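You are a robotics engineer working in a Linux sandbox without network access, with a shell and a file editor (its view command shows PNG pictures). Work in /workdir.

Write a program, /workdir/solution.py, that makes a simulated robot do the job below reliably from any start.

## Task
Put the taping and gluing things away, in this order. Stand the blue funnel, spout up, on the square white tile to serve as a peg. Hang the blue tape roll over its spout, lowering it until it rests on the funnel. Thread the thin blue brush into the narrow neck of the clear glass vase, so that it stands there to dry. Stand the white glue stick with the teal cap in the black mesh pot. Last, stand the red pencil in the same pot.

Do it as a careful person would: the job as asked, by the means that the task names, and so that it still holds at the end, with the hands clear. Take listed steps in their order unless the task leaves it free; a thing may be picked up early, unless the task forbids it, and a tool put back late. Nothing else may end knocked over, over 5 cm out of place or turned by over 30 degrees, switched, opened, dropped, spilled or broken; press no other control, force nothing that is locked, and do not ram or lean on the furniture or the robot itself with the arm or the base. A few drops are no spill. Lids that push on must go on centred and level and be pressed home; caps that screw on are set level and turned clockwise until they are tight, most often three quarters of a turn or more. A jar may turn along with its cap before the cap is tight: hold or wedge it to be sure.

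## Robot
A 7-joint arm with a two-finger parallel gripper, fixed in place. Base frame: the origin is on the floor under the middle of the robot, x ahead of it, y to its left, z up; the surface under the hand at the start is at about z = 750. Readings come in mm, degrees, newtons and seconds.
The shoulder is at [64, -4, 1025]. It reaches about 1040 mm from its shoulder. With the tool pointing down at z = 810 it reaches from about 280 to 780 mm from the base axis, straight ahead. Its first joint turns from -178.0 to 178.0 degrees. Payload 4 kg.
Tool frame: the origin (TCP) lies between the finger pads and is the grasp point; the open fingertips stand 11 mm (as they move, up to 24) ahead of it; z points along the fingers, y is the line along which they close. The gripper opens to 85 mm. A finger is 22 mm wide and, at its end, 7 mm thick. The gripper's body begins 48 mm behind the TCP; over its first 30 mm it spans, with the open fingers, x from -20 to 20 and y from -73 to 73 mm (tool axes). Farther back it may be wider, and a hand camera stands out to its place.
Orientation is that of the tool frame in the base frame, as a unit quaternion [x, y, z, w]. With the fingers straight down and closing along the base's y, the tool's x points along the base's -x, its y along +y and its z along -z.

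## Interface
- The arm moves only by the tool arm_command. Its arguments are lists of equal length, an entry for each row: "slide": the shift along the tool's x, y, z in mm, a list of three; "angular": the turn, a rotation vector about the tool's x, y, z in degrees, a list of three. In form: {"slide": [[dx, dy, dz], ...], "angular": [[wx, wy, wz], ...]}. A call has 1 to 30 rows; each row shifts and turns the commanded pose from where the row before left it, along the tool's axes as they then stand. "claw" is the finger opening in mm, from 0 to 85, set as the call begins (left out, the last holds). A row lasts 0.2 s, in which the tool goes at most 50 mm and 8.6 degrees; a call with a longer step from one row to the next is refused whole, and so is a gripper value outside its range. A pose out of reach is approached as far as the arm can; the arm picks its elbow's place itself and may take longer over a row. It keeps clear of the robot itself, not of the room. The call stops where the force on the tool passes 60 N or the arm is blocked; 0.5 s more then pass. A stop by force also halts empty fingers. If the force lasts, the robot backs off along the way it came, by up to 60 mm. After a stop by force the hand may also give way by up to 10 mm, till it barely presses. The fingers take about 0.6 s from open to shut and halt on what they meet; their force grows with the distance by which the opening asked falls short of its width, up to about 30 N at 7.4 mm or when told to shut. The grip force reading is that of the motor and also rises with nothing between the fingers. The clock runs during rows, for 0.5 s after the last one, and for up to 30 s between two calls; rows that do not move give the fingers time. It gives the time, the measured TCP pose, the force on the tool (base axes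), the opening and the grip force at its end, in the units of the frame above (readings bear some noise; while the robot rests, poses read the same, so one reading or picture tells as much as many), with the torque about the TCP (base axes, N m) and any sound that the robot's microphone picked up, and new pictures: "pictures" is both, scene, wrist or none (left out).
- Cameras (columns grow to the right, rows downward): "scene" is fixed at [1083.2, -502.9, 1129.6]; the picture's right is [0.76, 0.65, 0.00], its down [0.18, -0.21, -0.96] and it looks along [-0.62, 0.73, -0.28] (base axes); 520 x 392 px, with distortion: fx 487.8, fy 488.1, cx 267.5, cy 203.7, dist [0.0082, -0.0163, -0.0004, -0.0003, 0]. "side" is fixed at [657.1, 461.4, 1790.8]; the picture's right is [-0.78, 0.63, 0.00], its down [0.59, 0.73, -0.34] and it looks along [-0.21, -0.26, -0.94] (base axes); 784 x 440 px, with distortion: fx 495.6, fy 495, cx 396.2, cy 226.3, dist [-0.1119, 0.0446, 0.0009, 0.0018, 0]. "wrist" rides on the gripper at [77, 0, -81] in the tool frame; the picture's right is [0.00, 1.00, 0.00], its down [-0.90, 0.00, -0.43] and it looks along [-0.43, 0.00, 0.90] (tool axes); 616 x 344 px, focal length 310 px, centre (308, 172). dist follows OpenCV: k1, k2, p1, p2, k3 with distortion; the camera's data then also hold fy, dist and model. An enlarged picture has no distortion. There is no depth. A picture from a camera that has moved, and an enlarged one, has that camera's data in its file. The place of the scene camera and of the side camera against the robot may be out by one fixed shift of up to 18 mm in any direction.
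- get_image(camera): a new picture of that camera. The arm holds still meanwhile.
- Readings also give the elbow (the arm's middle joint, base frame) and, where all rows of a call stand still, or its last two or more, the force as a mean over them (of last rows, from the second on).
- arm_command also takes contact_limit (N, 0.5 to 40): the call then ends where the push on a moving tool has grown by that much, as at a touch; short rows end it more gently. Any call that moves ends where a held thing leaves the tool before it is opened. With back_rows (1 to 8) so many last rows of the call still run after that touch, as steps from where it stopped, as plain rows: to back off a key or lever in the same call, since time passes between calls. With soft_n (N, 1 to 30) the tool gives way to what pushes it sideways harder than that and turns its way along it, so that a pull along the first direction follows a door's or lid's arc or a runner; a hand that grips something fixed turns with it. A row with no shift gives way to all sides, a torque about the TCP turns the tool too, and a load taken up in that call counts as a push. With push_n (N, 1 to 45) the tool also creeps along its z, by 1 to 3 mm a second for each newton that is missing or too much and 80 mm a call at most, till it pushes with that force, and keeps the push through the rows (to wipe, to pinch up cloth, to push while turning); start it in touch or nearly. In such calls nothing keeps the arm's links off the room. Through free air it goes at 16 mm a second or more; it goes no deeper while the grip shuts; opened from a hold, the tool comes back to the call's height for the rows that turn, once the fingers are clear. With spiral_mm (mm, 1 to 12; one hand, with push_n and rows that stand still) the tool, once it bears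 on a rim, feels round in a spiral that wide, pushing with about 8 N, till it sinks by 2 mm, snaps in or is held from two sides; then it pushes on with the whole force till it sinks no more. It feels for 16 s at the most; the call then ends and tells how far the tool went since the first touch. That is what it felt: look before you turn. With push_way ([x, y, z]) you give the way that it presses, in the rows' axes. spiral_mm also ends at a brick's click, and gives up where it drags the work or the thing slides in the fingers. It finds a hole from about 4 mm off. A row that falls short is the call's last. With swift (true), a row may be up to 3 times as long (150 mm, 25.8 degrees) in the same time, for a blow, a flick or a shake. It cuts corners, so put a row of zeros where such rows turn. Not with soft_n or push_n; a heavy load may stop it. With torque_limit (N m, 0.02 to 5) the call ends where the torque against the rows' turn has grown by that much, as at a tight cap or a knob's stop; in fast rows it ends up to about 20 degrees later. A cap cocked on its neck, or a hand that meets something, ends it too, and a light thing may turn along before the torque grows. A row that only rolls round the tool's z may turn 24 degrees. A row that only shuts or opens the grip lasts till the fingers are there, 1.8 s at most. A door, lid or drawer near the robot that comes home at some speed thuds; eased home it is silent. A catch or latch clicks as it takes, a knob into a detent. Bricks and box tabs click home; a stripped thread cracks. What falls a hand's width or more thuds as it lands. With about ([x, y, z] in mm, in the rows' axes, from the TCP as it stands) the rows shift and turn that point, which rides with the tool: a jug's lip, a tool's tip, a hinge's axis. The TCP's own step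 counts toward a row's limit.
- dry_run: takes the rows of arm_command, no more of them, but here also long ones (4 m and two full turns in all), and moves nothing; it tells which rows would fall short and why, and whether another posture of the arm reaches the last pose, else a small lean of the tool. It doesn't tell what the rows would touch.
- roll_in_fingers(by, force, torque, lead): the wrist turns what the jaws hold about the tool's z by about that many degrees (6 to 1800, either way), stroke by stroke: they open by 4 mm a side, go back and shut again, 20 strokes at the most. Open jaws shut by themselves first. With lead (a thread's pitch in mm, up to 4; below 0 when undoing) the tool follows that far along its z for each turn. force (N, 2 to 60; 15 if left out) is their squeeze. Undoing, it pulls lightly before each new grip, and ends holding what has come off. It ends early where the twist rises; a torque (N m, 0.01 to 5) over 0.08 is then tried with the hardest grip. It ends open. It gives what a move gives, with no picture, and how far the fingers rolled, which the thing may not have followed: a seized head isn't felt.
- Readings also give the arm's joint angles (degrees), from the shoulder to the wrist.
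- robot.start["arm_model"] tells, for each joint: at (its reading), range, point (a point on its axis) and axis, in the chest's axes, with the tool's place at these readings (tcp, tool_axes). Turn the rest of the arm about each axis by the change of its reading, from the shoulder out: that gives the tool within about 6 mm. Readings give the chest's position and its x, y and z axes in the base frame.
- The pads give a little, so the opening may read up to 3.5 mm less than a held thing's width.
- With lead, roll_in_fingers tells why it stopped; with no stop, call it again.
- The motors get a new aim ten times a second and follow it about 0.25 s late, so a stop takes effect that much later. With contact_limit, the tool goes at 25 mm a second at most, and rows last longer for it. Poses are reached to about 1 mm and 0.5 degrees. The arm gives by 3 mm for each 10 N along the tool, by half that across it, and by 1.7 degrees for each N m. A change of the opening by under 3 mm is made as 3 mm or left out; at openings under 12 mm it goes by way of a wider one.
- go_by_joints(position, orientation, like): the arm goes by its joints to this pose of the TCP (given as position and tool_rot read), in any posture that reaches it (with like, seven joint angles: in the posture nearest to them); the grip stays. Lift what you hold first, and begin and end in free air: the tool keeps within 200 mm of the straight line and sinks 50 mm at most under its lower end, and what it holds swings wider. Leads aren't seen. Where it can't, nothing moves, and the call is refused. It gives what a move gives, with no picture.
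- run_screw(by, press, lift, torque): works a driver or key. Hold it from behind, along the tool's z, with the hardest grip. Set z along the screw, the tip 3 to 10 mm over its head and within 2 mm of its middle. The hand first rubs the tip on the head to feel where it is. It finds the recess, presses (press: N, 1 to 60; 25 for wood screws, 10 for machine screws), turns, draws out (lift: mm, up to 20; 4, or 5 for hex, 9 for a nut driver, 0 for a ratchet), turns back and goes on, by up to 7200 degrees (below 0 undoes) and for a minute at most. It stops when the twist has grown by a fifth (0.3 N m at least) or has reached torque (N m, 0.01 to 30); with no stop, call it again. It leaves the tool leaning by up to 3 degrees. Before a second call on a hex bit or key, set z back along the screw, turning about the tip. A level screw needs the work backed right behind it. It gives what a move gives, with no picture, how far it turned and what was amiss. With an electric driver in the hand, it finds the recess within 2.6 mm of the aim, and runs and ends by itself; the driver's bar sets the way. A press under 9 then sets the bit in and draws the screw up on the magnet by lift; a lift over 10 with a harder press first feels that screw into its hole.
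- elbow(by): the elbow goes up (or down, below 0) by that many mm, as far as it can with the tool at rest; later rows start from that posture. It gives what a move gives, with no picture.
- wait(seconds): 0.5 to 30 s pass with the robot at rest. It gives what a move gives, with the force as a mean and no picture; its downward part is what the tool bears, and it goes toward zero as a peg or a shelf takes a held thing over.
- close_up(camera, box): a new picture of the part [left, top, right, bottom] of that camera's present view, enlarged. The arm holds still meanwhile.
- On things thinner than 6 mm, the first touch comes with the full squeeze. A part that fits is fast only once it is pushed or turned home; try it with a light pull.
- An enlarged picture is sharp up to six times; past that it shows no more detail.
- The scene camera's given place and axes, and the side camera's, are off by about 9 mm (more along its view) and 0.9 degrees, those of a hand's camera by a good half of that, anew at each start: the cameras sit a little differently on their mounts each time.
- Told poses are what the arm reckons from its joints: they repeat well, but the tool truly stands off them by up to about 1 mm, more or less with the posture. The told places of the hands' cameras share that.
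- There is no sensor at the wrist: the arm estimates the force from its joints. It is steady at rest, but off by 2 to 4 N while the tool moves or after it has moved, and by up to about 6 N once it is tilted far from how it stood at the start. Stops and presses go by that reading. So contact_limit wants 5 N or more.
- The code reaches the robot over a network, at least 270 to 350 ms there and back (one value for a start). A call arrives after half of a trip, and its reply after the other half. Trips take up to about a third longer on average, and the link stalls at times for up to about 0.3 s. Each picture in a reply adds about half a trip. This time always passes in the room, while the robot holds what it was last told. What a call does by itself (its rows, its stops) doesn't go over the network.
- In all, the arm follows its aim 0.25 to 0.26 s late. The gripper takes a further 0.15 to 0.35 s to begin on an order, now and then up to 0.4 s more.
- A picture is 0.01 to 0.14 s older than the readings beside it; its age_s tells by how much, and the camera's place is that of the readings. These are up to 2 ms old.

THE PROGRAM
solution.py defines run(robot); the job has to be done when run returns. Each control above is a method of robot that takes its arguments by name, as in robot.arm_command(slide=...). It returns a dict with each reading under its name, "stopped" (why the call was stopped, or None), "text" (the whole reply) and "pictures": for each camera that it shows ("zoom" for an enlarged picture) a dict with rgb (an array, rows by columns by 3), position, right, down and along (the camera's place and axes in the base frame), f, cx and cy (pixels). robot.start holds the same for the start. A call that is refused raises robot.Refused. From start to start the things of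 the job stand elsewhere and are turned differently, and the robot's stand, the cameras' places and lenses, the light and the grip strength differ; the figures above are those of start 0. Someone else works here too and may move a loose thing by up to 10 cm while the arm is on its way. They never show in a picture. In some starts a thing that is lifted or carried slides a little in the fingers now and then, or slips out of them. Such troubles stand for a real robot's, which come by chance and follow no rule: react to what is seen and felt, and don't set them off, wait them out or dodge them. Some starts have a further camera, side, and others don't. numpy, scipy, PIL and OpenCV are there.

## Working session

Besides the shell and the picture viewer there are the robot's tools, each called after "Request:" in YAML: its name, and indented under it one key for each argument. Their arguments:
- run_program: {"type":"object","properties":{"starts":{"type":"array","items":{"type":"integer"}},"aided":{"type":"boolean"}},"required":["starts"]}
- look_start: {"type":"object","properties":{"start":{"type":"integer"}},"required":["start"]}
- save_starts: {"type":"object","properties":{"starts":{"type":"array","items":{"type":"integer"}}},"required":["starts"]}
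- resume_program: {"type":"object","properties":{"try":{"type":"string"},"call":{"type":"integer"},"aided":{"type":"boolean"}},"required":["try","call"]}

Start 0 reads:
t: 0.0
position: [348.8, 300.1, 1169.0]
tool_rot: [0.0, 1.0, 0.0, 0.0]
contact_force: [0.0, 0.0, 0.0]
torque: [0.0, 0.0, 0.0]
width: 85.1
grasp_force: 0.0
joint angles: [47.7, 14.4, 2.6, 67.1, -0.7, 98.4, 134.7]
elbow: [134.9, 73.9, 1432.1]
chest position: [0.1, 0.1, 1024.8]
chest axes: [[1.0, 0.0, 0.0], [0.0, 1.0, 0.0], [0.0, 0.0, 1.0]]
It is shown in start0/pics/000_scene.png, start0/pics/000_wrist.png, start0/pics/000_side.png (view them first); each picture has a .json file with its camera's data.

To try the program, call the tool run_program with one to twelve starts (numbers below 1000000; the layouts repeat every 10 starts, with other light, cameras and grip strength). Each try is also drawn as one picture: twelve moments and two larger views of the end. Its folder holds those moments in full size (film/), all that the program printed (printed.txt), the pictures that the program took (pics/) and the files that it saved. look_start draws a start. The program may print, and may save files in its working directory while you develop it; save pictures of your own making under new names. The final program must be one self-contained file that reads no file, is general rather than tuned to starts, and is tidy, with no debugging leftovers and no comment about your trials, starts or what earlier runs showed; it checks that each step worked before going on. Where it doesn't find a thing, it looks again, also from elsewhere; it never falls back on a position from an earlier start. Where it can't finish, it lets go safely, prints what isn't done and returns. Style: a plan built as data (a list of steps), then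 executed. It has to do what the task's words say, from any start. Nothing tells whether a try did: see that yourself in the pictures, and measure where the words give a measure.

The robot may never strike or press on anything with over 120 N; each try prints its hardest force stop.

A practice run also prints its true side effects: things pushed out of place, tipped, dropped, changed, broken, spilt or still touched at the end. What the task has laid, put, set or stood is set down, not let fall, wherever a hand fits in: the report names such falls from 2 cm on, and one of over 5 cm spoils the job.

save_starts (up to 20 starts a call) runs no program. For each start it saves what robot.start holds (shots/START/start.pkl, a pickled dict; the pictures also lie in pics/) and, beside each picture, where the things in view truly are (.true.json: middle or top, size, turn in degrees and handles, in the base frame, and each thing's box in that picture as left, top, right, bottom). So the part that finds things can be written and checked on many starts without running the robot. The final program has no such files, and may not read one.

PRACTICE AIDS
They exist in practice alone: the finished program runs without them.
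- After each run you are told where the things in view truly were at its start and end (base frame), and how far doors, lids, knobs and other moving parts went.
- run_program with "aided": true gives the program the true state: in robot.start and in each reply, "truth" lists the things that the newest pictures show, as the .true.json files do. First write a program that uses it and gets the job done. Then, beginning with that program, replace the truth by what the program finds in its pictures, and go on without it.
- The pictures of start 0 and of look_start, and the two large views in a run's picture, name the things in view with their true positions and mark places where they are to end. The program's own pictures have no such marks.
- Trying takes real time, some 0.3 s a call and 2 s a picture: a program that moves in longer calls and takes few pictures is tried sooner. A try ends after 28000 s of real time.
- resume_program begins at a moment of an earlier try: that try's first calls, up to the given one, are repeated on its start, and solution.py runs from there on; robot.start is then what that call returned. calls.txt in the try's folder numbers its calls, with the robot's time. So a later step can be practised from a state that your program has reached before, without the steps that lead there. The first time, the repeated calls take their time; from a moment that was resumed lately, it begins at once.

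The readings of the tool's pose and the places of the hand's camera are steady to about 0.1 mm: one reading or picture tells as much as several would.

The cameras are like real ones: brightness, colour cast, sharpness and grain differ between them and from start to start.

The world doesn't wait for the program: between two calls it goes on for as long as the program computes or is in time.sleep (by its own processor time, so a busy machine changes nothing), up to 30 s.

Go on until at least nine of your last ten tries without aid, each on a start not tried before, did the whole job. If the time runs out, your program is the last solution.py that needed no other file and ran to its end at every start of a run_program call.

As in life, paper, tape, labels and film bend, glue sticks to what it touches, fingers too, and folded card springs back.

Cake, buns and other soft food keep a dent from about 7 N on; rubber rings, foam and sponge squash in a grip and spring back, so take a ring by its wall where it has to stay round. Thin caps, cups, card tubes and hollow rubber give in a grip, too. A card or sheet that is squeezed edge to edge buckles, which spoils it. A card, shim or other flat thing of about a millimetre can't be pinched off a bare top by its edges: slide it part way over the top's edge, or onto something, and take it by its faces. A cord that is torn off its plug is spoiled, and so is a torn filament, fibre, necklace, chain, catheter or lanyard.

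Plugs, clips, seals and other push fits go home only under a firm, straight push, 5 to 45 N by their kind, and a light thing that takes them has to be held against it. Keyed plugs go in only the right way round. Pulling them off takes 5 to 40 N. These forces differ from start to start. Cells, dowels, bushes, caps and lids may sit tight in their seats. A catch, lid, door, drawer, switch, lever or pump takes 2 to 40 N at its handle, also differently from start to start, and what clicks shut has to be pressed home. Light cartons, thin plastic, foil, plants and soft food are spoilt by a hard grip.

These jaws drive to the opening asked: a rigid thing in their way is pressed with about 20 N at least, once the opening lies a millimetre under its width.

```bash
cd /workdir; ls -laR . | head -50; cat start0/pics/*.json; nproc; free -g; python3 -c "import sys, cv2, scipy, numpy; print(sys.version, cv2.__version__, scipy.__version__, numpy.__version__)"; pip list 2>/dev/null
```

```text
.:
total 16
drwxr-xr-x  4 agent agent 4096 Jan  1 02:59 .
drwxr-xr-x 22 root  root  4096 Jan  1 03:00 ..
drwxr-xr-x  2 agent agent 4096 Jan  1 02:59 pics
drwxr-xr-x  3 agent agent 4096 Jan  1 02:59 start0

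./pics:
total 8
drwxr-xr-x 2 agent agent 4096 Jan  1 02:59 .
drwxr-xr-x 4 agent agent 4096 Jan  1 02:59 ..

./start0:
total 12
drwxr-xr-x 3 agent agent 4096 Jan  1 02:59 .
drwxr-xr-x 4 agent agent 4096 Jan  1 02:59 ..
drwxr-xr-x 2 agent agent 4096 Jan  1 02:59 pics

./start0/pics:
total 1224
drwxr-xr-x 2 agent agent   4096 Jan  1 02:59 .
drwxr-xr-x 3 agent agent   4096 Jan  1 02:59 ..
-rw-r--r-- 1 agent agent    272 Jan  1  1970 000_scene.json
-rw-r--r-- 1 agent agent 323237 Jan  1  1970 000_scene.png
-rw-r--r-- 1 agent agent    272 Jan  1  1970 000_side.json
-rw-r--r-- 1 agent agent 522990 Jan  1  1970 000_side.png
-rw-r--r-- 1 agent agent    193 Jan  1  1970 000_wrist.json
-rw-r--r-- 1 agent agent 381278 Jan  1  1970 000_wrist.png
{"position": [1083.2, -502.9, 1129.6], "right": [0.7602, 0.6497, 0.0], "down": [0.182, -0.2129, -0.96], "along": [-0.6237, 0.7297, -0.28], "f": 487.8, "cx": 267.5, "cy": 203.7, "fy": 488.1, "dist": [0.0082, -0.0163, -0.0004, -0.0003, 0], "model": "radial", "age_s": 0.106}{"position": [657.1, 461.4, 1790.8], "right": [-0.78, 0.6258, 0.0], "down": [0.5886, 0.7337, -0.3395], "along": [-0.2125, -0.2648, -0.9406], "f": 495.6, "cx": 396.2, "cy": 226.3, "fy": 495.0, "dist": [-0.1119, 0.0446, 0.0009, 0.0018, 0], "model": "radial", "age_s": 0.071}{"position": [272.2, 299.5, 1251.0], "right": [0.0002, 1.0, 0.0014], "down": [0.9027, -0.0009, 0.4304], "along": [0.4304, 0.0012, -0.9027], "f": 310.5, "cx": 308.0, "cy": 172.0, "age_s": 0.028}2
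               total        used        free      shared  buff/cache   available
Mem:               3           0           3           0           0           3
Swap:              0           0           0
3.13.15 (main, Aug  5 2026, 12:25:43) [GCC 15.3.0] 4.12.0 1.16.1 2.3.5
```

View /workdir/start0/pics/000_scene.png

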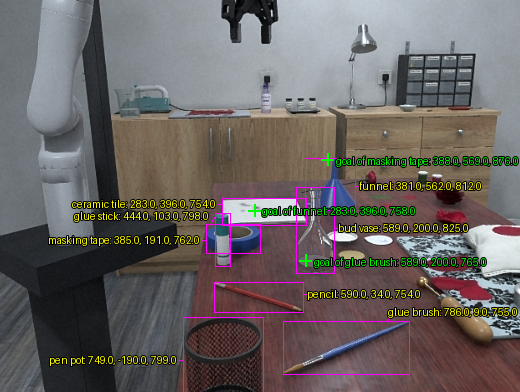

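View /workdir/start0/pics/000_wrist.png

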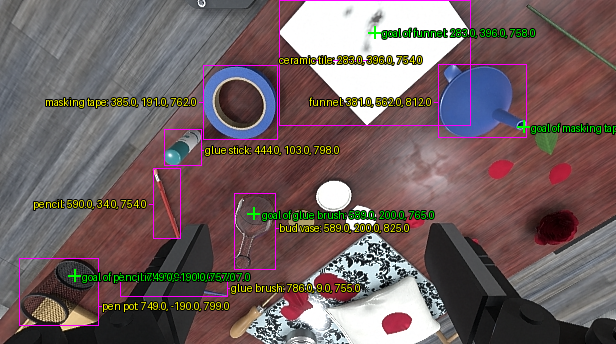

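View /workdir/start0/pics/000_side.png

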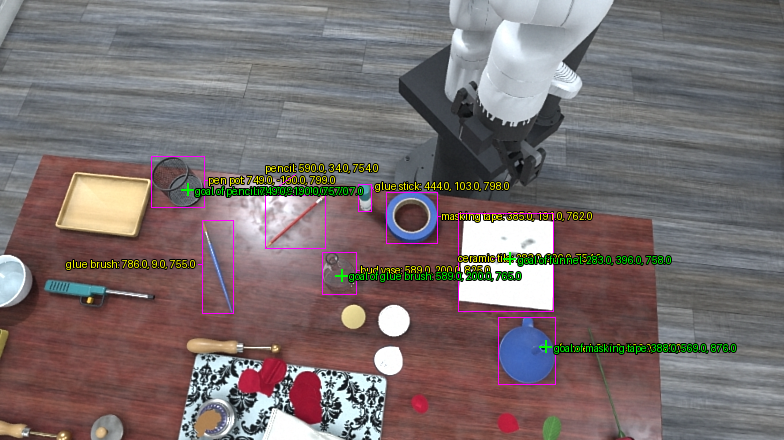

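Request:
save_starts:
  starts: [0,1,2,3,4,5,6,7,8,9,10,11,12,13,14,15,16,17,18,19]

```text
shots/0: start.pkl, pics/000_scene.true.json, pics/000_wrist.true.json, pics/000_side.true.json
shots/1: start.pkl, pics/000_scene.true.json, pics/000_wrist.true.json, pics/000_side.true.json
shots/2: start.pkl, pics/000_scene.true.json, pics/000_wrist.true.json, pics/000_side.true.json
shots/3: start.pkl, pics/000_scene.true.json, pics/000_wrist.true.json, pics/000_side.true.json
shots/4: start.pkl, pics/000_scene.true.json, pics/000_wrist.true.json, pics/000_side.true.json
shots/5: start.pkl, pics/000_scene.true.json, pics/000_wrist.true.json, pics/000_side.true.json
shots/6: start.pkl, pics/000_scene.true.json, pics/000_wrist.true.json, pics/000_side.true.json
shots/7: start.pkl, pics/000_scene.true.json, pics/000_wrist.true.json, pics/000_side.true.json
shots/8: start.pkl, pics/000_scene.true.json, pics/000_wrist.true.json, pics/000_side.true.json
shots/9: start.pkl, pics/000_scene.true.json, pics/000_wrist.true.json, pics/000_side.true.json
shots/10: start.pkl, pics/000_scene.true.json, pics/000_wrist.true.json, pics/000_side.true.json
shots/11: start.pkl, pics/000_scene.true.json, pics/000_wrist.true.json, pics/000_side.true.json
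shots/12: start.pkl, pics/000_scene.true.json, pics/000_wrist.true.json, pics/000_side.true.json
shots/13: start.pkl, pics/000_scene.true.json, pics/000_wrist.true.json, pics/000_side.true.json
shots/14: start.pkl, pics/000_scene.true.json, pics/000_wrist.true.json, pics/000_side.true.json
shots/15: start.pkl, pics/000_scene.true.json, pics/000_wrist.true.json, pics/000_side.true.json
shots/16: start.pkl, pics/000_scene.true.json, pics/000_wrist.true.json, pics/000_side.true.json
shots/17: start.pkl, pics/000_scene.true.json, pics/000_wrist.true.json, pics/000_side.true.json
shots/18: start.pkl, pics/000_scene.true.json, pics/000_wrist.true.json, pics/000_side.true.json
shots/19: start.pkl, pics/000_scene.true.json, pics/000_wrist.true.json, pics/000_side.true.json
```

```bash
cd /workdir; ls shots/0 shots/0/pics; cat shots/0/pics/000_side.true.json; echo; python3 -c "
import pickle, numpy as np
s=pickle.load(open('shots/0/start.pkl','rb'))
for k,v in s.items():
    if k=='pictures':
        for c,p in v.items():
            print(c,{a:(b.shape if a=='rgb' else b) for a,b in p.items()})
    else: print(k,v)
"
```

```text
shots/0:
pics
start.pkl

shots/0/pics:
000_scene.json
000_scene.png
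000_scene.true.json
000_side.json
000_side.png
000_side.true.json
000_wrist.json
000_wrist.png
000_wrist.true.json
{"time_s": 0.0, "things": [{"name": "funnel", "centre": [381.0, 562.0, 812.0], "size": [135.0, 115.0, 125.0], "yaw": -136.0, "tilt": 0, "foot_top_z": [750.0, 875.0], "box": [498, 317, 555, 384]}, {"name": "ceramic tile", "top": [283.0, 396.0, 758.0], "size": [196.0, 196.0], "yaw": -45.0}, {"name": "masking tape", "centre": [385.0, 191.0, 762.0], "size": [112.0, 112.0, 25.0], "yaw": 20.0, "tilt": 0, "foot_top_z": [750.0, 775.0], "box": [386, 192, 437, 243]}, {"name": "glue brush", "centre": [786.0, 9.0, 755.0], "size": [225.0, 9.0, 10.0], "yaw": -105.0, "tilt": 0, "foot_top_z": [750.0, 760.0], "box": [202, 220, 233, 313]}, {"name": "bud vase", "centre": [589.0, 200.0, 825.0], "size": [69.0, 69.0, 150.0], "yaw": 64.0, "tilt": 0, "foot_top_z": [750.0, 900.0], "box": [322, 252, 356, 294]}, {"name": "glue stick", "centre": [444.0, 103.0, 798.0], "size": [25.0, 24.0, 97.0], "yaw": -77.0, "tilt": 0, "foot_top_z": [750.0, 847.0], "box": [358, 184, 371, 211]}, {"name": "pen pot", "centre": [749.0, -190.0, 799.0], "size": [80.0, 80.0, 98.0], "yaw": 47.0, "tilt": 0, "foot_top_z": [750.0, 848.0], "box": [151, 156, 204, 207]}, {"name": "pencil", "centre": [590.0, 34.0, 754.0], "size": [172.0, 8.0, 8.0], "yaw": 6.0, "tilt": 0, "foot_top_z": [750.0, 758.0], "box": [265, 195, 325, 248]}, {"name": "ceramic tile", "centre": [283.0, 396.0, 754.0], "size": [200.0, 200.0, 8.0], "yaw": -45.0, "tilt": 0, "foot_top_z": [750.0, 758.0], "box": [458, 213, 553, 311]}]}
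stopped None
text t: 0.0
position: [348.8, 300.1, 1169.0]
tool_rot: [0.0, 1.0, 0.0, 0.0]
contact_force: [0.0, 0.0, 0.0]
torque: [0.0, 0.0, 0.0]
width: 85.1
grasp_force: 0.0
joint angles: [47.7, 14.4, 2.6, 67.1, -0.7, 98.4, 134.7]
elbow: [134.9, 73.9, 1432.1]
chest position: [0.1, 0.1, 1024.8]
chest axes: [[1.0, 0.0, 0.0], [0.0, 1.0, 0.0], [0.0, 0.0, 1.0]]
t 0.0
position [348.8, 300.1, 1169.0]
tool_rot [0.0, 1.0, 0.0, 0.0]
contact_force [0.0, 0.0, 0.0]
torque [0.0, 0.0, 0.0]
width 85.1
grasp_force 0.0
joint angles [47.7, 14.4, 2.6, 67.1, -0.7, 98.4, 134.7]
elbow [134.9, 73.9, 1432.1]
chest position [0.1, 0.1, 1024.8]
chest axes [[1.0, 0.0, 0.0], [0.0, 1.0, 0.0], [0.0, 0.0, 1.0]]
scene {'position': array([1083.2, -502.9, 1129.6]), 'right': array([0.7602, 0.6497, 0.    ]), 'down': array([ 0.182 , -0.2129, -0.96  ]), 'along': array([-0.6237,  0.7297, -0.28  ]), 'f': 487.8, 'cx': 267.5, 'cy': 203.7, 'fy': 488.1, 'dist': array([ 0.0082, -0.0163, -0.0004, -0.0003,  0.    ]), 'model': 'radial', 'age_s': 0.106, 'rgb': (392, 520, 3)}
wrist {'position': array([ 272.2,  299.5, 1251. ]), 'right': array([2.0e-04, 1.0e+00, 1.4e-03]), 'down': array([ 9.027e-01, -9.000e-04,  4.304e-01]), 'along': array([ 0.4304,  0.0012, -0.9027]), 'f': 310.5, 'cx': 308.0, 'cy': 172.0, 'age_s': 0.028, 'rgb': (344, 616, 3)}
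side {'position': array([ 657.1,  461.4, 1790.8]), 'right': array([-0.78  ,  0.6258,  0.    ]), 'down': array([ 0.5886,  0.7337, -0.3395]), 'along': array([-0.2125, -0.2648, -0.9406]), 'f': 495.6, 'cx': 396.2, 'cy': 226.3, 'fy': 495.0, 'dist': array([-0.1119,  0.0446,  0.0009,  0.0018,  0.    ]), 'model': 'radial', 'age_s': 0.071, 'rgb': (440, 784, 3)}
arm_model {'at': [47.73, 14.41, 2.63, 67.12, -0.65, 98.43, 134.73], 'range': [[-175.0, 175.0], [-126.0, 126.0], [-175.0, 175.0], [2.0, 145.0], [-175.0, 175.0], [-117.0, 117.0], [-175.0, 175.0]], 'point': [[60.0, 0.0, -128.4], [64.0, -3.6, 0.0], [103.9, 30.8, 203.8], [134.6, 74.0, 407.5], [275.1, 225.0, 438.1], [348.7, 299.6, 453.8], [348.7, 299.8, 286.3]], 'axis': [[0.0, 0.0, 1.0], [-0.7399, 0.6727, 0.0], [-0.1674, -0.1841, -0.9686], [-0.7093, 0.7048, -0.0114], [-0.6959, -0.7028, -0.1476], [-0.7105, 0.7037, -0.0001], [-0.0007, -0.0006, 1.0]], 'slides': [False, False, False, False, False, False, False], 'tcp': [348.8, 299.9, 144.3], 'tool_axes': [[-1.0, -0.0002, -0.0007], [-0.0002, 1.0, 0.0006], [0.0007, 0.0006, -1.0]]}
```

```bash
cd /workdir; python3 -c "
import pickle, numpy as np, json,glob
for i in range(20):
    s=pickle.load(open(f'shots/{i}/start.pkl','rb'))
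    print('==',i,s['position'],s['tool_rot'],s['joint angles'],s['chest position'], {c:(p['rgb'].shape[:2],p['f'],p['position'].tolist()) for c,p in s['pictures'].items()})
    th={}
    for f in glob.glob(f'shots/{i}/pics/*.true.json'):
        for t in json.load(open(f))['things']:
            if 'centre' in t: th.setdefault(t['name'],[t,[]])[1].append(f.split('_')[-1][:-10])
    for n in sorted(th):
        t,c=th[n]
        print('   ',n,t['centre'],t['size'],t['yaw'],t['tilt'],t['foot_top_z'],'r=%d'%np.hypot(*t['centre'][:2]),c)
"
```

```text
== 0 [348.8, 300.1, 1169.0] [0.0, 1.0, 0.0, 0.0] [47.7, 14.4, 2.6, 67.1, -0.7, 98.4, 134.7] [0.1, 0.1, 1024.8] {'scene': ((392, 520), 487.8, [1083.2, -502.9, 1129.6]), 'wrist': ((344, 616), 310.5, [272.2, 299.5, 1251.0]), 'side': ((440, 784), 495.6, [657.1, 461.4, 1790.8])}
    bud vase [589.0, 200.0, 825.0] [69.0, 69.0, 150.0] 64.0 0 [750.0, 900.0] r=622 ['wrist', 'side', 'scene']
    ceramic tile [283.0, 396.0, 754.0] [200.0, 200.0, 8.0] -45.0 0 [750.0, 758.0] r=486 ['wrist', 'side', 'scene']
    funnel [381.0, 562.0, 812.0] [135.0, 115.0, 125.0] -136.0 0 [750.0, 875.0] r=678 ['wrist', 'side', 'scene']
    glue brush [786.0, 9.0, 755.0] [225.0, 9.0, 10.0] -105.0 0 [750.0, 760.0] r=786 ['wrist', 'side', 'scene']
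    glue stick [444.0, 103.0, 798.0] [25.0, 24.0, 97.0] -77.0 0 [750.0, 847.0] r=455 ['wrist', 'side', 'scene']
    masking tape [385.0, 191.0, 762.0] [112.0, 112.0, 25.0] 20.0 0 [750.0, 775.0] r=429 ['wrist', 'side', 'scene']
    pen pot [749.0, -190.0, 799.0] [80.0, 80.0, 98.0] 47.0 0 [750.0, 848.0] r=772 ['wrist', 'side', 'scene']
    pencil [590.0, 34.0, 754.0] [172.0, 8.0, 8.0] 6.0 0 [750.0, 758.0] r=590 ['wrist', 'side', 'scene']
== 1 [388.3, 246.6, 1174.5] [-0.001, 1.0, 0.0, 0.001] [35.4, 13.9, -1.9, 66.9, 0.5, 99.2, 142.9] [-0.0, 0.0, 1024.6] {'scene': ((392, 520), 464.0, [205.5, -636.1, 1146.3]), 'wrist': ((344, 616), 310.5, [312.0, 246.6, 1256.5]), 'side': ((440, 784), 546.9, [339.6, 285.3, 2230.5])}
    bud vase [536.0, 334.0, 825.0] [69.0, 69.0, 150.0] 31.0 0 [750.0, 900.0] r=631 ['wrist', 'side', 'scene']
    funnel [365.0, 644.0, 812.0] [135.0, 115.0, 125.0] -49.0 0 [750.0, 875.0] r=740 ['wrist', 'side', 'scene']
    glue brush [704.0, 51.0, 755.0] [225.0, 9.0, 10.0] 56.0 0 [750.0, 760.0] r=705 ['wrist', 'side', 'scene']
    glue stick [527.0, 135.0, 798.0] [25.0, 24.0, 97.0] -136.0 0 [750.0, 847.0] r=544 ['wrist', 'side', 'scene']
    masking tape [375.0, 307.0, 762.0] [112.0, 112.0, 25.0] -176.0 0 [750.0, 775.0] r=484 ['wrist', 'side', 'scene']
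    pen pot [841.0, 2.0, 799.0] [80.0, 80.0, 98.0] -41.0 0 [750.0, 848.0] r=841 ['wrist', 'side', 'scene']
    pencil [655.0, 161.0, 754.0] [172.0, 8.0, 8.0] 169.0 0 [750.0, 758.0] r=674 ['wrist', 'side', 'scene']
== 2 [373.5, 39.6, 1163.9] [-0.001, 1.0, 0.001, -0.001] [111.7, -24.0, 72.1, 86.0, 23.1, 100.9, 143.4] [0.2, -0.3, 1024.9] {'scene': ((392, 520), 436.8, [937.1, 1015.3, 1242.4]), 'wrist': ((344, 616), 310.5, [297.0, 39.6, 1246.1]), 'side': ((440, 784), 362.0, [488.3, 40.3, 1845.4])}
    bud vase [497.0, 321.0, 825.0] [69.0, 69.0, 150.0] -165.0 0 [750.0, 900.0] r=591 ['wrist', 'side', 'scene']
    funnel [365.0, 672.0, 812.0] [135.0, 115.0, 125.0] 170.0 0 [750.0, 875.0] r=764 ['wrist', 'side', 'scene']
    glue brush [694.0, 295.0, 755.0] [225.0, 9.0, 10.0] -37.0 0 [750.0, 760.0] r=754 ['wrist', 'side', 'scene']
    glue stick [532.0, 175.0, 798.0] [25.0, 24.0, 97.0] 141.0 0 [750.0, 847.0] r=560 ['wrist', 'side', 'scene']
    masking tape [416.0, 410.0, 762.0] [112.0, 112.0, 25.0] -47.0 0 [750.0, 775.0] r=584 ['wrist', 'side', 'scene']
    pen pot [737.0, -96.0, 799.0] [80.0, 80.0, 98.0] 45.0 0 [750.0, 848.0] r=743 ['wrist', 'side', 'scene']
    pencil [752.0, 43.0, 754.0] [172.0, 8.0, 8.0] 108.0 0 [750.0, 758.0] r=753 ['wrist', 'side', 'scene']
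== 3 [131.1, 352.5, 1090.8] [-0.001, 1.0, 0.0, 0.0] [78.0, 6.6, -0.4, 91.2, 0.0, 82.3, 101.7] [-0.0, 0.1, 1024.8] {'scene': ((392, 520), 488.3, [869.4, -569.6, 1222.0]), 'wrist': ((344, 616), 310.5, [54.0, 352.4, 1172.8]), 'side': ((440, 784), 325.7, [647.6, 109.8, 1806.4])}
    bud vase [546.0, 193.0, 825.0] [69.0, 69.0, 150.0] -144.0 0 [750.0, 900.0] r=579 ['wrist', 'side', 'scene']
    ceramic tile [318.0, 431.0, 754.0] [200.0, 200.0, 8.0] -45.0 0 [750.0, 758.0] r=535 ['wrist', 'side', 'scene']
    funnel [541.0, 523.0, 812.0] [135.0, 115.0, 125.0] 148.0 0 [750.0, 875.0] r=752 ['wrist', 'side', 'scene']
    glue brush [746.0, 217.0, 755.0] [225.0, 9.0, 10.0] -48.0 0 [750.0, 760.0] r=776 ['wrist', 'side', 'scene']
    glue stick [500.0, 371.0, 798.0] [25.0, 24.0, 97.0] -3.0 0 [750.0, 847.0] r=622 ['wrist', 'side', 'scene']
    masking tape [443.0, 256.0, 762.0] [112.0, 112.0, 25.0] -43.0 0 [750.0, 775.0] r=511 ['wrist', 'side', 'scene']
    pen pot [736.0, -140.0, 799.0] [80.0, 80.0, 98.0] -134.0 0 [750.0, 848.0] r=749 ['wrist', 'side', 'scene']
    pencil [625.0, 82.0, 754.0] [172.0, 8.0, 8.0] 6.0 0 [750.0, 758.0] r=630 ['wrist', 'side', 'scene']
== 4 [364.4, 95.9, 1137.8] [-0.001, 1.0, 0.001, 0.001] [119.9, -22.4, 74.4, 90.6, 21.6, 95.1, 135.5] [-0.0, 0.1, 1024.8] {'scene': ((392, 520), 481.1, [620.9, 967.5, 1203.5]), 'wrist': ((344, 616), 310.5, [287.2, 96.2, 1219.8]), 'side': ((440, 784), 437.1, [613.6, 421.5, 1764.1])}
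    bud vase [602.0, 157.0, 825.0] [69.0, 69.0, 150.0] 179.0 0 [750.0, 900.0] r=622 ['wrist', 'side', 'scene']
    funnel [411.0, 521.0, 812.0] [135.0, 115.0, 125.0] -109.0 0 [750.0, 875.0] r=663 ['wrist', 'side', 'scene']
    glue brush [725.0, 8.0, 755.0] [225.0, 9.0, 10.0] 145.0 0 [750.0, 760.0] r=725 ['wrist', 'side', 'scene']
    glue stick [363.0, 91.0, 798.0] [25.0, 24.0, 97.0] 129.0 0 [750.0, 847.0] r=374 ['wrist', 'side', 'scene']
    masking tape [322.0, 178.0, 762.0] [112.0, 112.0, 25.0] 42.0 0 [750.0, 775.0] r=367 ['wrist', 'side', 'scene']
    pen pot [530.0, -26.0, 799.0] [80.0, 80.0, 98.0] -7.0 0 [750.0, 848.0] r=530 ['wrist', 'side', 'scene']
    pencil [680.0, -77.0, 754.0] [172.0, 8.0, 8.0] 171.0 0 [750.0, 758.0] r=684 ['wrist', 'side', 'scene']
== 5 [428.5, -166.6, 1116.5] [0.0, 1.0, 0.0, 0.0] [0.3, 13.1, 32.8, 80.3, -7.0, 88.7, -148.0] [-0.1, 0.2, 1025.0] {'scene': ((392, 520), 539.1, [1305.0, -159.8, 1272.5]), 'wrist': ((344, 616), 310.5, [351.1, -166.9, 1198.6]), 'side': ((440, 784), 403.8, [378.5, 172.9, 1840.1])}
    bud vase [472.0, 236.0, 825.0] [69.0, 69.0, 150.0] -41.0 0 [750.0, 900.0] r=527 ['wrist', 'side', 'scene']
    funnel [439.0, 495.0, 812.0] [135.0, 115.0, 125.0] 115.0 0 [750.0, 875.0] r=661 ['wrist', 'side', 'scene']
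    glue brush [590.0, 103.0, 755.0] [225.0, 9.0, 10.0] 142.0 0 [750.0, 760.0] r=598 ['wrist', 'side', 'scene']
    glue stick [489.0, 23.0, 798.0] [25.0, 24.0, 97.0] 174.0 0 [750.0, 847.0] r=489 ['wrist', 'side', 'scene']
    masking tape [332.0, 156.0, 762.0] [112.0, 112.0, 25.0] -158.0 0 [750.0, 775.0] r=366 ['wrist', 'side', 'scene']
    pen pot [723.0, -226.0, 799.0] [80.0, 80.0, 98.0] -78.0 0 [750.0, 848.0] r=757 ['wrist', 'side', 'scene']
    pencil [652.0, -143.0, 754.0] [172.0, 8.0, 8.0] 64.0 0 [750.0, 758.0] r=667 ['wrist', 'side', 'scene']
== 6 [369.3, -68.9, 1195.5] [0.0, 1.0, 0.0, -0.001] [0.0, 0.8, 13.1, 78.3, -0.2, 101.0, -166.9] [-0.0, 0.1, 1024.9] {'scene': ((392, 520), 525.5, [470.1, 1059.1, 1256.4]), 'wrist': ((344, 616), 310.5, [292.6, -68.4, 1277.5]), 'side': ((440, 784), 407.2, [212.3, 199.1, 1847.1])}
    bud vase [557.0, 232.0, 825.0] [69.0, 69.0, 150.0] 90.0 0 [750.0, 900.0] r=603 ['wrist', 'side', 'scene']
    funnel [366.0, 609.0, 812.0] [135.0, 115.0, 125.0] 61.0 0 [750.0, 875.0] r=710 ['wrist', 'side', 'scene']
    glue brush [661.0, 265.0, 755.0] [225.0, 9.0, 10.0] 122.0 0 [750.0, 760.0] r=712 ['wrist', 'side', 'scene']
    glue stick [324.0, 177.0, 798.0] [25.0, 24.0, 97.0] 6.0 0 [750.0, 847.0] r=369 ['wrist', 'side', 'scene']
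    masking tape [392.0, 357.0, 762.0] [112.0, 112.0, 25.0] 39.0 0 [750.0, 775.0] r=530 ['wrist', 'side', 'scene']
    pen pot [651.0, -65.0, 799.0] [80.0, 80.0, 98.0] -77.0 0 [750.0, 848.0] r=654 ['wrist', 'side', 'scene']
    pencil [484.0, 52.0, 754.0] [172.0, 8.0, 8.0] 146.0 0 [750.0, 758.0] r=486 ['wrist', 'side', 'scene']
== 7 [364.3, 94.6, 1215.1] [0.0, 1.0, 0.0, 0.001] [121.5, -16.5, 79.8, 75.1, 17.0, 107.1, 143.1] [-0.2, 0.0, 1024.9] {'scene': ((392, 520), 424.0, [-103.5, 834.1, 1235.9]), 'wrist': ((344, 616), 310.5, [287.5, 94.1, 1296.9]), 'side': ((440, 784), 393.1, [784.3, 53.8, 1868.7])}
    bud vase [606.0, 96.0, 825.0] [69.0, 69.0, 150.0] -131.0 0 [750.0, 900.0] r=613 ['wrist', 'side', 'scene']
    funnel [471.0, 442.0, 812.0] [135.0, 115.0, 125.0] -149.0 0 [750.0, 875.0] r=645 ['wrist', 'side', 'scene']
    glue brush [810.0, 27.0, 755.0] [225.0, 9.0, 10.0] 160.0 0 [750.0, 760.0] r=810 ['wrist', 'side', 'scene']
    glue stick [542.0, 40.0, 798.0] [25.0, 24.0, 97.0] -111.0 0 [750.0, 847.0] r=543 ['wrist', 'side', 'scene']
    masking tape [415.0, 69.0, 762.0] [112.0, 112.0, 25.0] 153.0 0 [750.0, 775.0] r=420 ['wrist', 'side', 'scene']
    pen pot [656.0, -104.0, 799.0] [80.0, 80.0, 98.0] 178.0 0 [750.0, 848.0] r=664 ['wrist', 'side', 'scene']
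    pencil [583.0, -44.0, 754.0] [172.0, 8.0, 8.0] -135.0 0 [750.0, 758.0] r=584 ['wrist', 'side', 'scene']
== 8 [216.0, 368.3, 1116.2] [-0.001, 1.0, 0.0, 0.0] [68.1, 11.7, 1.7, 80.3, -0.4, 88.0, 113.6] [0.0, 0.0, 1025.0] {'scene': ((392, 520), 539.1, [635.3, 1451.0, 1138.8]), 'wrist': ((344, 616), 310.5, [139.5, 368.0, 1198.1]), 'side': ((440, 784), 351.7, [525.7, 151.4, 1819.9])}
    bud vase [572.0, 196.0, 825.0] [69.0, 69.0, 150.0] -23.0 0 [750.0, 900.0] r=604 ['wrist', 'side', 'scene']
    ceramic tile [247.0, 431.0, 754.0] [200.0, 200.0, 8.0] -45.0 0 [750.0, 758.0] r=496 ['wrist', 'side', 'scene']
    funnel [455.0, 550.0, 812.0] [135.0, 115.0, 125.0] 37.0 0 [750.0, 875.0] r=713 ['wrist', 'side', 'scene']
    glue brush [772.0, 95.0, 755.0] [225.0, 9.0, 10.0] -59.0 0 [750.0, 760.0] r=777 ['wrist', 'side', 'scene']
    glue stick [657.0, 104.0, 798.0] [25.0, 24.0, 97.0] 116.0 0 [750.0, 847.0] r=665 ['wrist', 'side', 'scene']
    masking tape [402.0, 287.0, 762.0] [112.0, 112.0, 25.0] 128.0 0 [750.0, 775.0] r=493 ['wrist', 'side', 'scene']
    pen pot [704.0, -70.0, 799.0] [80.0, 80.0, 98.0] -28.0 0 [750.0, 848.0] r=707 ['wrist', 'side', 'scene']
    pencil [489.0, 234.0, 754.0] [172.0, 8.0, 8.0] -136.0 0 [750.0, 758.0] r=542 ['wrist', 'side', 'scene']
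== 9 [249.4, 281.8, 1141.8] [0.0, 1.0, 0.0, 0.0] [55.9, 3.4, 0.0, 85.4, 0.0, 91.2, 124.2] [-0.1, -0.0, 1024.7] {'scene': ((392, 520), 468.7, [1024.7, -438.7, 1257.2]), 'wrist': ((344, 616), 310.5, [172.1, 282.2, 1223.7]), 'side': ((440, 784), 427.7, [350.2, 493.5, 1793.5])}
    bud vase [694.0, 275.0, 825.0] [69.0, 69.0, 150.0] -153.0 0 [750.0, 900.0] r=746 ['wrist', 'side', 'scene']
    ceramic tile [283.0, 467.0, 754.0] [200.0, 200.0, 8.0] -45.0 0 [750.0, 758.0] r=546 ['wrist', 'side', 'scene']
    funnel [452.0, 577.0, 812.0] [135.0, 115.0, 125.0] 46.0 0 [750.0, 875.0] r=732 ['wrist', 'side', 'scene']
    glue brush [812.0, 154.0, 755.0] [225.0, 9.0, 10.0] -74.0 0 [750.0, 760.0] r=826 ['wrist', 'side', 'scene']
    glue stick [627.0, 130.0, 798.0] [25.0, 24.0, 97.0] 26.0 0 [750.0, 847.0] r=640 ['wrist', 'side', 'scene']
    masking tape [364.0, 267.0, 762.0] [112.0, 112.0, 25.0] 23.0 0 [750.0, 775.0] r=451 ['wrist', 'side', 'scene']
    pen pot [800.0, -7.0, 799.0] [80.0, 80.0, 98.0] 52.0 0 [750.0, 848.0] r=800 ['wrist', 'side', 'scene']
    pencil [602.0, 21.0, 754.0] [172.0, 8.0, 8.0] 118.0 0 [750.0, 758.0] r=602 ['wrist', 'side', 'scene']
== 10 [405.3, 153.6, 1091.3] [-0.001, 1.0, 0.0, 0.001] [-16.2, 14.7, -51.9, 87.0, 11.6, 83.8, 144.0] [-0.0, 0.0, 1024.7] {'scene': ((392, 520), 495.2, [-218.0, 683.6, 1125.8]), 'wrist': ((344, 616), 310.5, [328.1, 153.2, 1173.2]), 'side': ((440, 784), 497.7, [618.4, 335.5, 1796.7])}
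    brooch plate [617.0, 285.0, 751.0] [50.0, 50.0, 3.0] -45.0 0 [750.0, 753.0] r=679 ['wrist', 'side', 'scene']
    bud vase [589.0, 200.0, 825.0] [69.0, 69.0, 150.0] 64.0 0 [750.0, 900.0] r=622 ['wrist', 'side', 'scene']
    ceramic tile [283.0, 396.0, 754.0] [200.0, 200.0, 8.0] -45.0 0 [750.0, 758.0] r=486 ['wrist', 'side', 'scene']
    dish of fabric glue [557.0, 345.0, 756.0] [64.0, 64.0, 12.0] -45.0 0 [750.0, 762.0] r=655 ['wrist', 'side', 'scene']
    funnel [381.0, 562.0, 812.0] [135.0, 115.0, 125.0] -136.0 0 [750.0, 875.0] r=678 ['wrist', 'side', 'scene']
    glue brush [786.0, 10.0, 755.0] [225.0, 9.0, 10.0] -105.0 0 [750.0, 760.0] r=786 ['wrist', 'side', 'scene']
    glue stick [444.0, 103.0, 798.0] [25.0, 24.0, 97.0] -77.0 0 [750.0, 847.0] r=455 ['wrist', 'side', 'scene']
    masking tape [385.0, 191.0, 762.0] [112.0, 112.0, 25.0] 20.0 0 [750.0, 775.0] r=429 ['wrist', 'side', 'scene']
    pen pot [749.0, -190.0, 799.0] [80.0, 80.0, 98.0] 47.0 0 [750.0, 848.0] r=772 ['wrist', 'side', 'scene']
    pencil [590.0, 34.0, 754.0] [172.0, 8.0, 8.0] 6.0 0 [750.0, 758.0] r=590 ['wrist', 'side', 'scene']
== 11 [95.1, 363.8, 1147.0] [-0.001, 1.0, 0.0, 0.0] [84.1, 7.0, -0.1, 80.4, 0.0, 92.5, 95.8] [-0.1, -0.1, 1024.7] {'scene': ((392, 520), 469.7, [-323.4, 591.2, 1212.1]), 'wrist': ((344, 616), 310.5, [17.9, 363.1, 1228.7]), 'side': ((440, 784), 325.9, [609.1, 49.2, 1843.5])}
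    bud vase [536.0, 334.0, 825.0] [69.0, 69.0, 150.0] 31.0 0 [750.0, 900.0] r=631 ['wrist', 'side', 'scene']
    ceramic tile [247.0, 502.0, 754.0] [200.0, 200.0, 8.0] -45.0 0 [750.0, 758.0] r=559 ['wrist', 'side', 'scene']
    funnel [365.0, 644.0, 812.0] [135.0, 115.0, 125.0] -49.0 0 [750.0, 875.0] r=740 ['wrist', 'side', 'scene']
    glue brush [704.0, 51.0, 755.0] [225.0, 9.0, 10.0] 56.0 0 [750.0, 760.0] r=705 ['wrist', 'side', 'scene']
    glue stick [527.0, 135.0, 798.0] [25.0, 24.0, 97.0] -136.0 0 [750.0, 847.0] r=544 ['wrist', 'side', 'scene']
    masking tape [375.0, 307.0, 762.0] [112.0, 112.0, 25.0] -176.0 0 [750.0, 775.0] r=484 ['wrist', 'side', 'scene']
    pen pot [841.0, 2.0, 799.0] [80.0, 80.0, 98.0] -41.0 0 [750.0, 848.0] r=841 ['wrist', 'side', 'scene']
    pencil [655.0, 161.0, 754.0] [172.0, 8.0, 8.0] 169.0 0 [750.0, 758.0] r=674 ['wrist', 'side', 'scene']
== 12 [398.7, 228.9, 1141.9] [0.0, 1.0, 0.0, 0.0] [23.8, 13.7, -13.8, 73.6, 3.2, 93.1, 143.0] [-0.0, 0.0, 1024.8] {'scene': ((392, 520), 496.9, [622.8, 1133.7, 1192.2]), 'wrist': ((344, 616), 310.5, [321.8, 228.7, 1223.8]), 'side': ((440, 784), 464.1, [792.2, 321.8, 1806.6])}
    bud vase [497.0, 320.0, 825.0] [69.0, 69.0, 150.0] -165.0 0 [750.0, 900.0] r=591 ['wrist', 'side', 'scene']
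    funnel [366.0, 671.0, 812.0] [135.0, 115.0, 125.0] 170.0 0 [750.0, 875.0] r=764 ['wrist', 'side', 'scene']
    glue brush [694.0, 295.0, 755.0] [225.0, 9.0, 10.0] -37.0 0 [750.0, 760.0] r=754 ['wrist', 'side', 'scene']
    glue stick [532.0, 175.0, 798.0] [25.0, 24.0, 97.0] 141.0 0 [750.0, 847.0] r=560 ['wrist', 'side', 'scene']
    masking tape [416.0, 409.0, 762.0] [112.0, 112.0, 25.0] -47.0 0 [750.0, 775.0] r=583 ['wrist', 'side', 'scene']
    pen pot [737.0, -96.0, 799.0] [80.0, 80.0, 98.0] 45.0 0 [750.0, 848.0] r=743 ['wrist', 'side', 'scene']
    pencil [752.0, 43.0, 754.0] [172.0, 8.0, 8.0] 107.0 0 [750.0, 758.0] r=753 ['wrist', 'side', 'scene']
== 13 [198.4, 319.9, 1141.5] [-0.001, 1.0, 0.0, 0.0] [65.0, 4.7, -1.5, 84.1, 0.1, 91.2, 113.5] [0.0, 0.1, 1024.8] {'scene': ((392, 520), 505.9, [1310.7, -166.3, 1229.8]), 'wrist': ((344, 616), 310.5, [121.4, 319.2, 1223.5]), 'side': ((440, 784), 348.5, [713.9, 95.7, 1817.6])}
    bud vase [546.0, 193.0, 825.0] [69.0, 69.0, 150.0] -144.0 0 [750.0, 900.0] r=579 ['wrist', 'side', 'scene']
    ceramic tile [318.0, 431.0, 754.0] [200.0, 200.0, 8.0] -45.0 0 [750.0, 758.0] r=535 ['wrist', 'side', 'scene']
    funnel [541.0, 523.0, 812.0] [135.0, 115.0, 125.0] 148.0 0 [750.0, 875.0] r=752 ['wrist', 'side', 'scene']
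    glue brush [746.0, 217.0, 755.0] [225.0, 9.0, 10.0] -48.0 0 [750.0, 760.0] r=776 ['wrist', 'side', 'scene']
    glue stick [500.0, 371.0, 798.0] [25.0, 24.0, 97.0] -3.0 0 [750.0, 847.0] r=622 ['wrist', 'side', 'scene']
    masking tape [443.0, 256.0, 762.0] [112.0, 112.0, 25.0] -43.0 0 [750.0, 775.0] r=511 ['wrist', 'side', 'scene']
    pen pot [736.0, -140.0, 799.0] [80.0, 80.0, 98.0] -134.0 0 [750.0, 848.0] r=749 ['wrist', 'side', 'scene']
    pencil [625.0, 82.0, 754.0] [172.0, 8.0, 8.0] 6.0 0 [750.0, 758.0] r=630 ['wrist', 'side', 'scene']
== 14 [476.7, 173.6, 1136.0] [0.0, 1.0, -0.001, 0.0] [0.9, 22.8, -36.1, 65.7, 13.3, 95.5, 146.5] [-0.0, 0.2, 1024.8] {'scene': ((392, 520), 435.6, [1061.4, 732.7, 1172.9]), 'wrist': ((344, 616), 310.5, [399.8, 174.3, 1217.7]), 'side': ((440, 784), 494.9, [355.8, 248.2, 2166.2])}Traceback (most recent call last):
  File "<string>", line 12, in <module>
    print('   ',n,t['centre'],t['size'],t['yaw'],t['tilt'],t['foot_top_z'],'r=%d'%np.hypot(*t['centre'][:2]),c)
                              ~^^^^^^^^
KeyError: 'size'
```

```bash
cd /workdir; mkdir -p v; python3 -c "
import pickle, numpy as np, cv2
for cam in ['side','wrist','scene']:
  for b in (0,1):
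    ims=[]
    for i in range(b*10,b*10+10):
        s=pickle.load(open(f'shots/{i}/start.pkl','rb'))
        im=s['pictures'][cam]['rgb'][:,:,::-1].copy()
        cv2.putText(im,str(i),(5,25),0,0.9,(0,255,255),2)
        ims.append(im)
    h=max(x.shape[0] for x in ims);w=max(x.shape[1] for x in ims)
    ims=[np.pad(x,((0,h-x.shape[0]),(0,w-x.shape[1]),(0,0))) for x in ims]
    ims+= [np.zeros_like(ims[0])]*2
    cv2.imwrite(f'v/{cam}{b}.jpg',np.vstack([np.hstack(ims[k:k+3]) for k in range(0,12,3)]))
"
```

```text
(no output)
```

View /workdir/v/side0.jpg

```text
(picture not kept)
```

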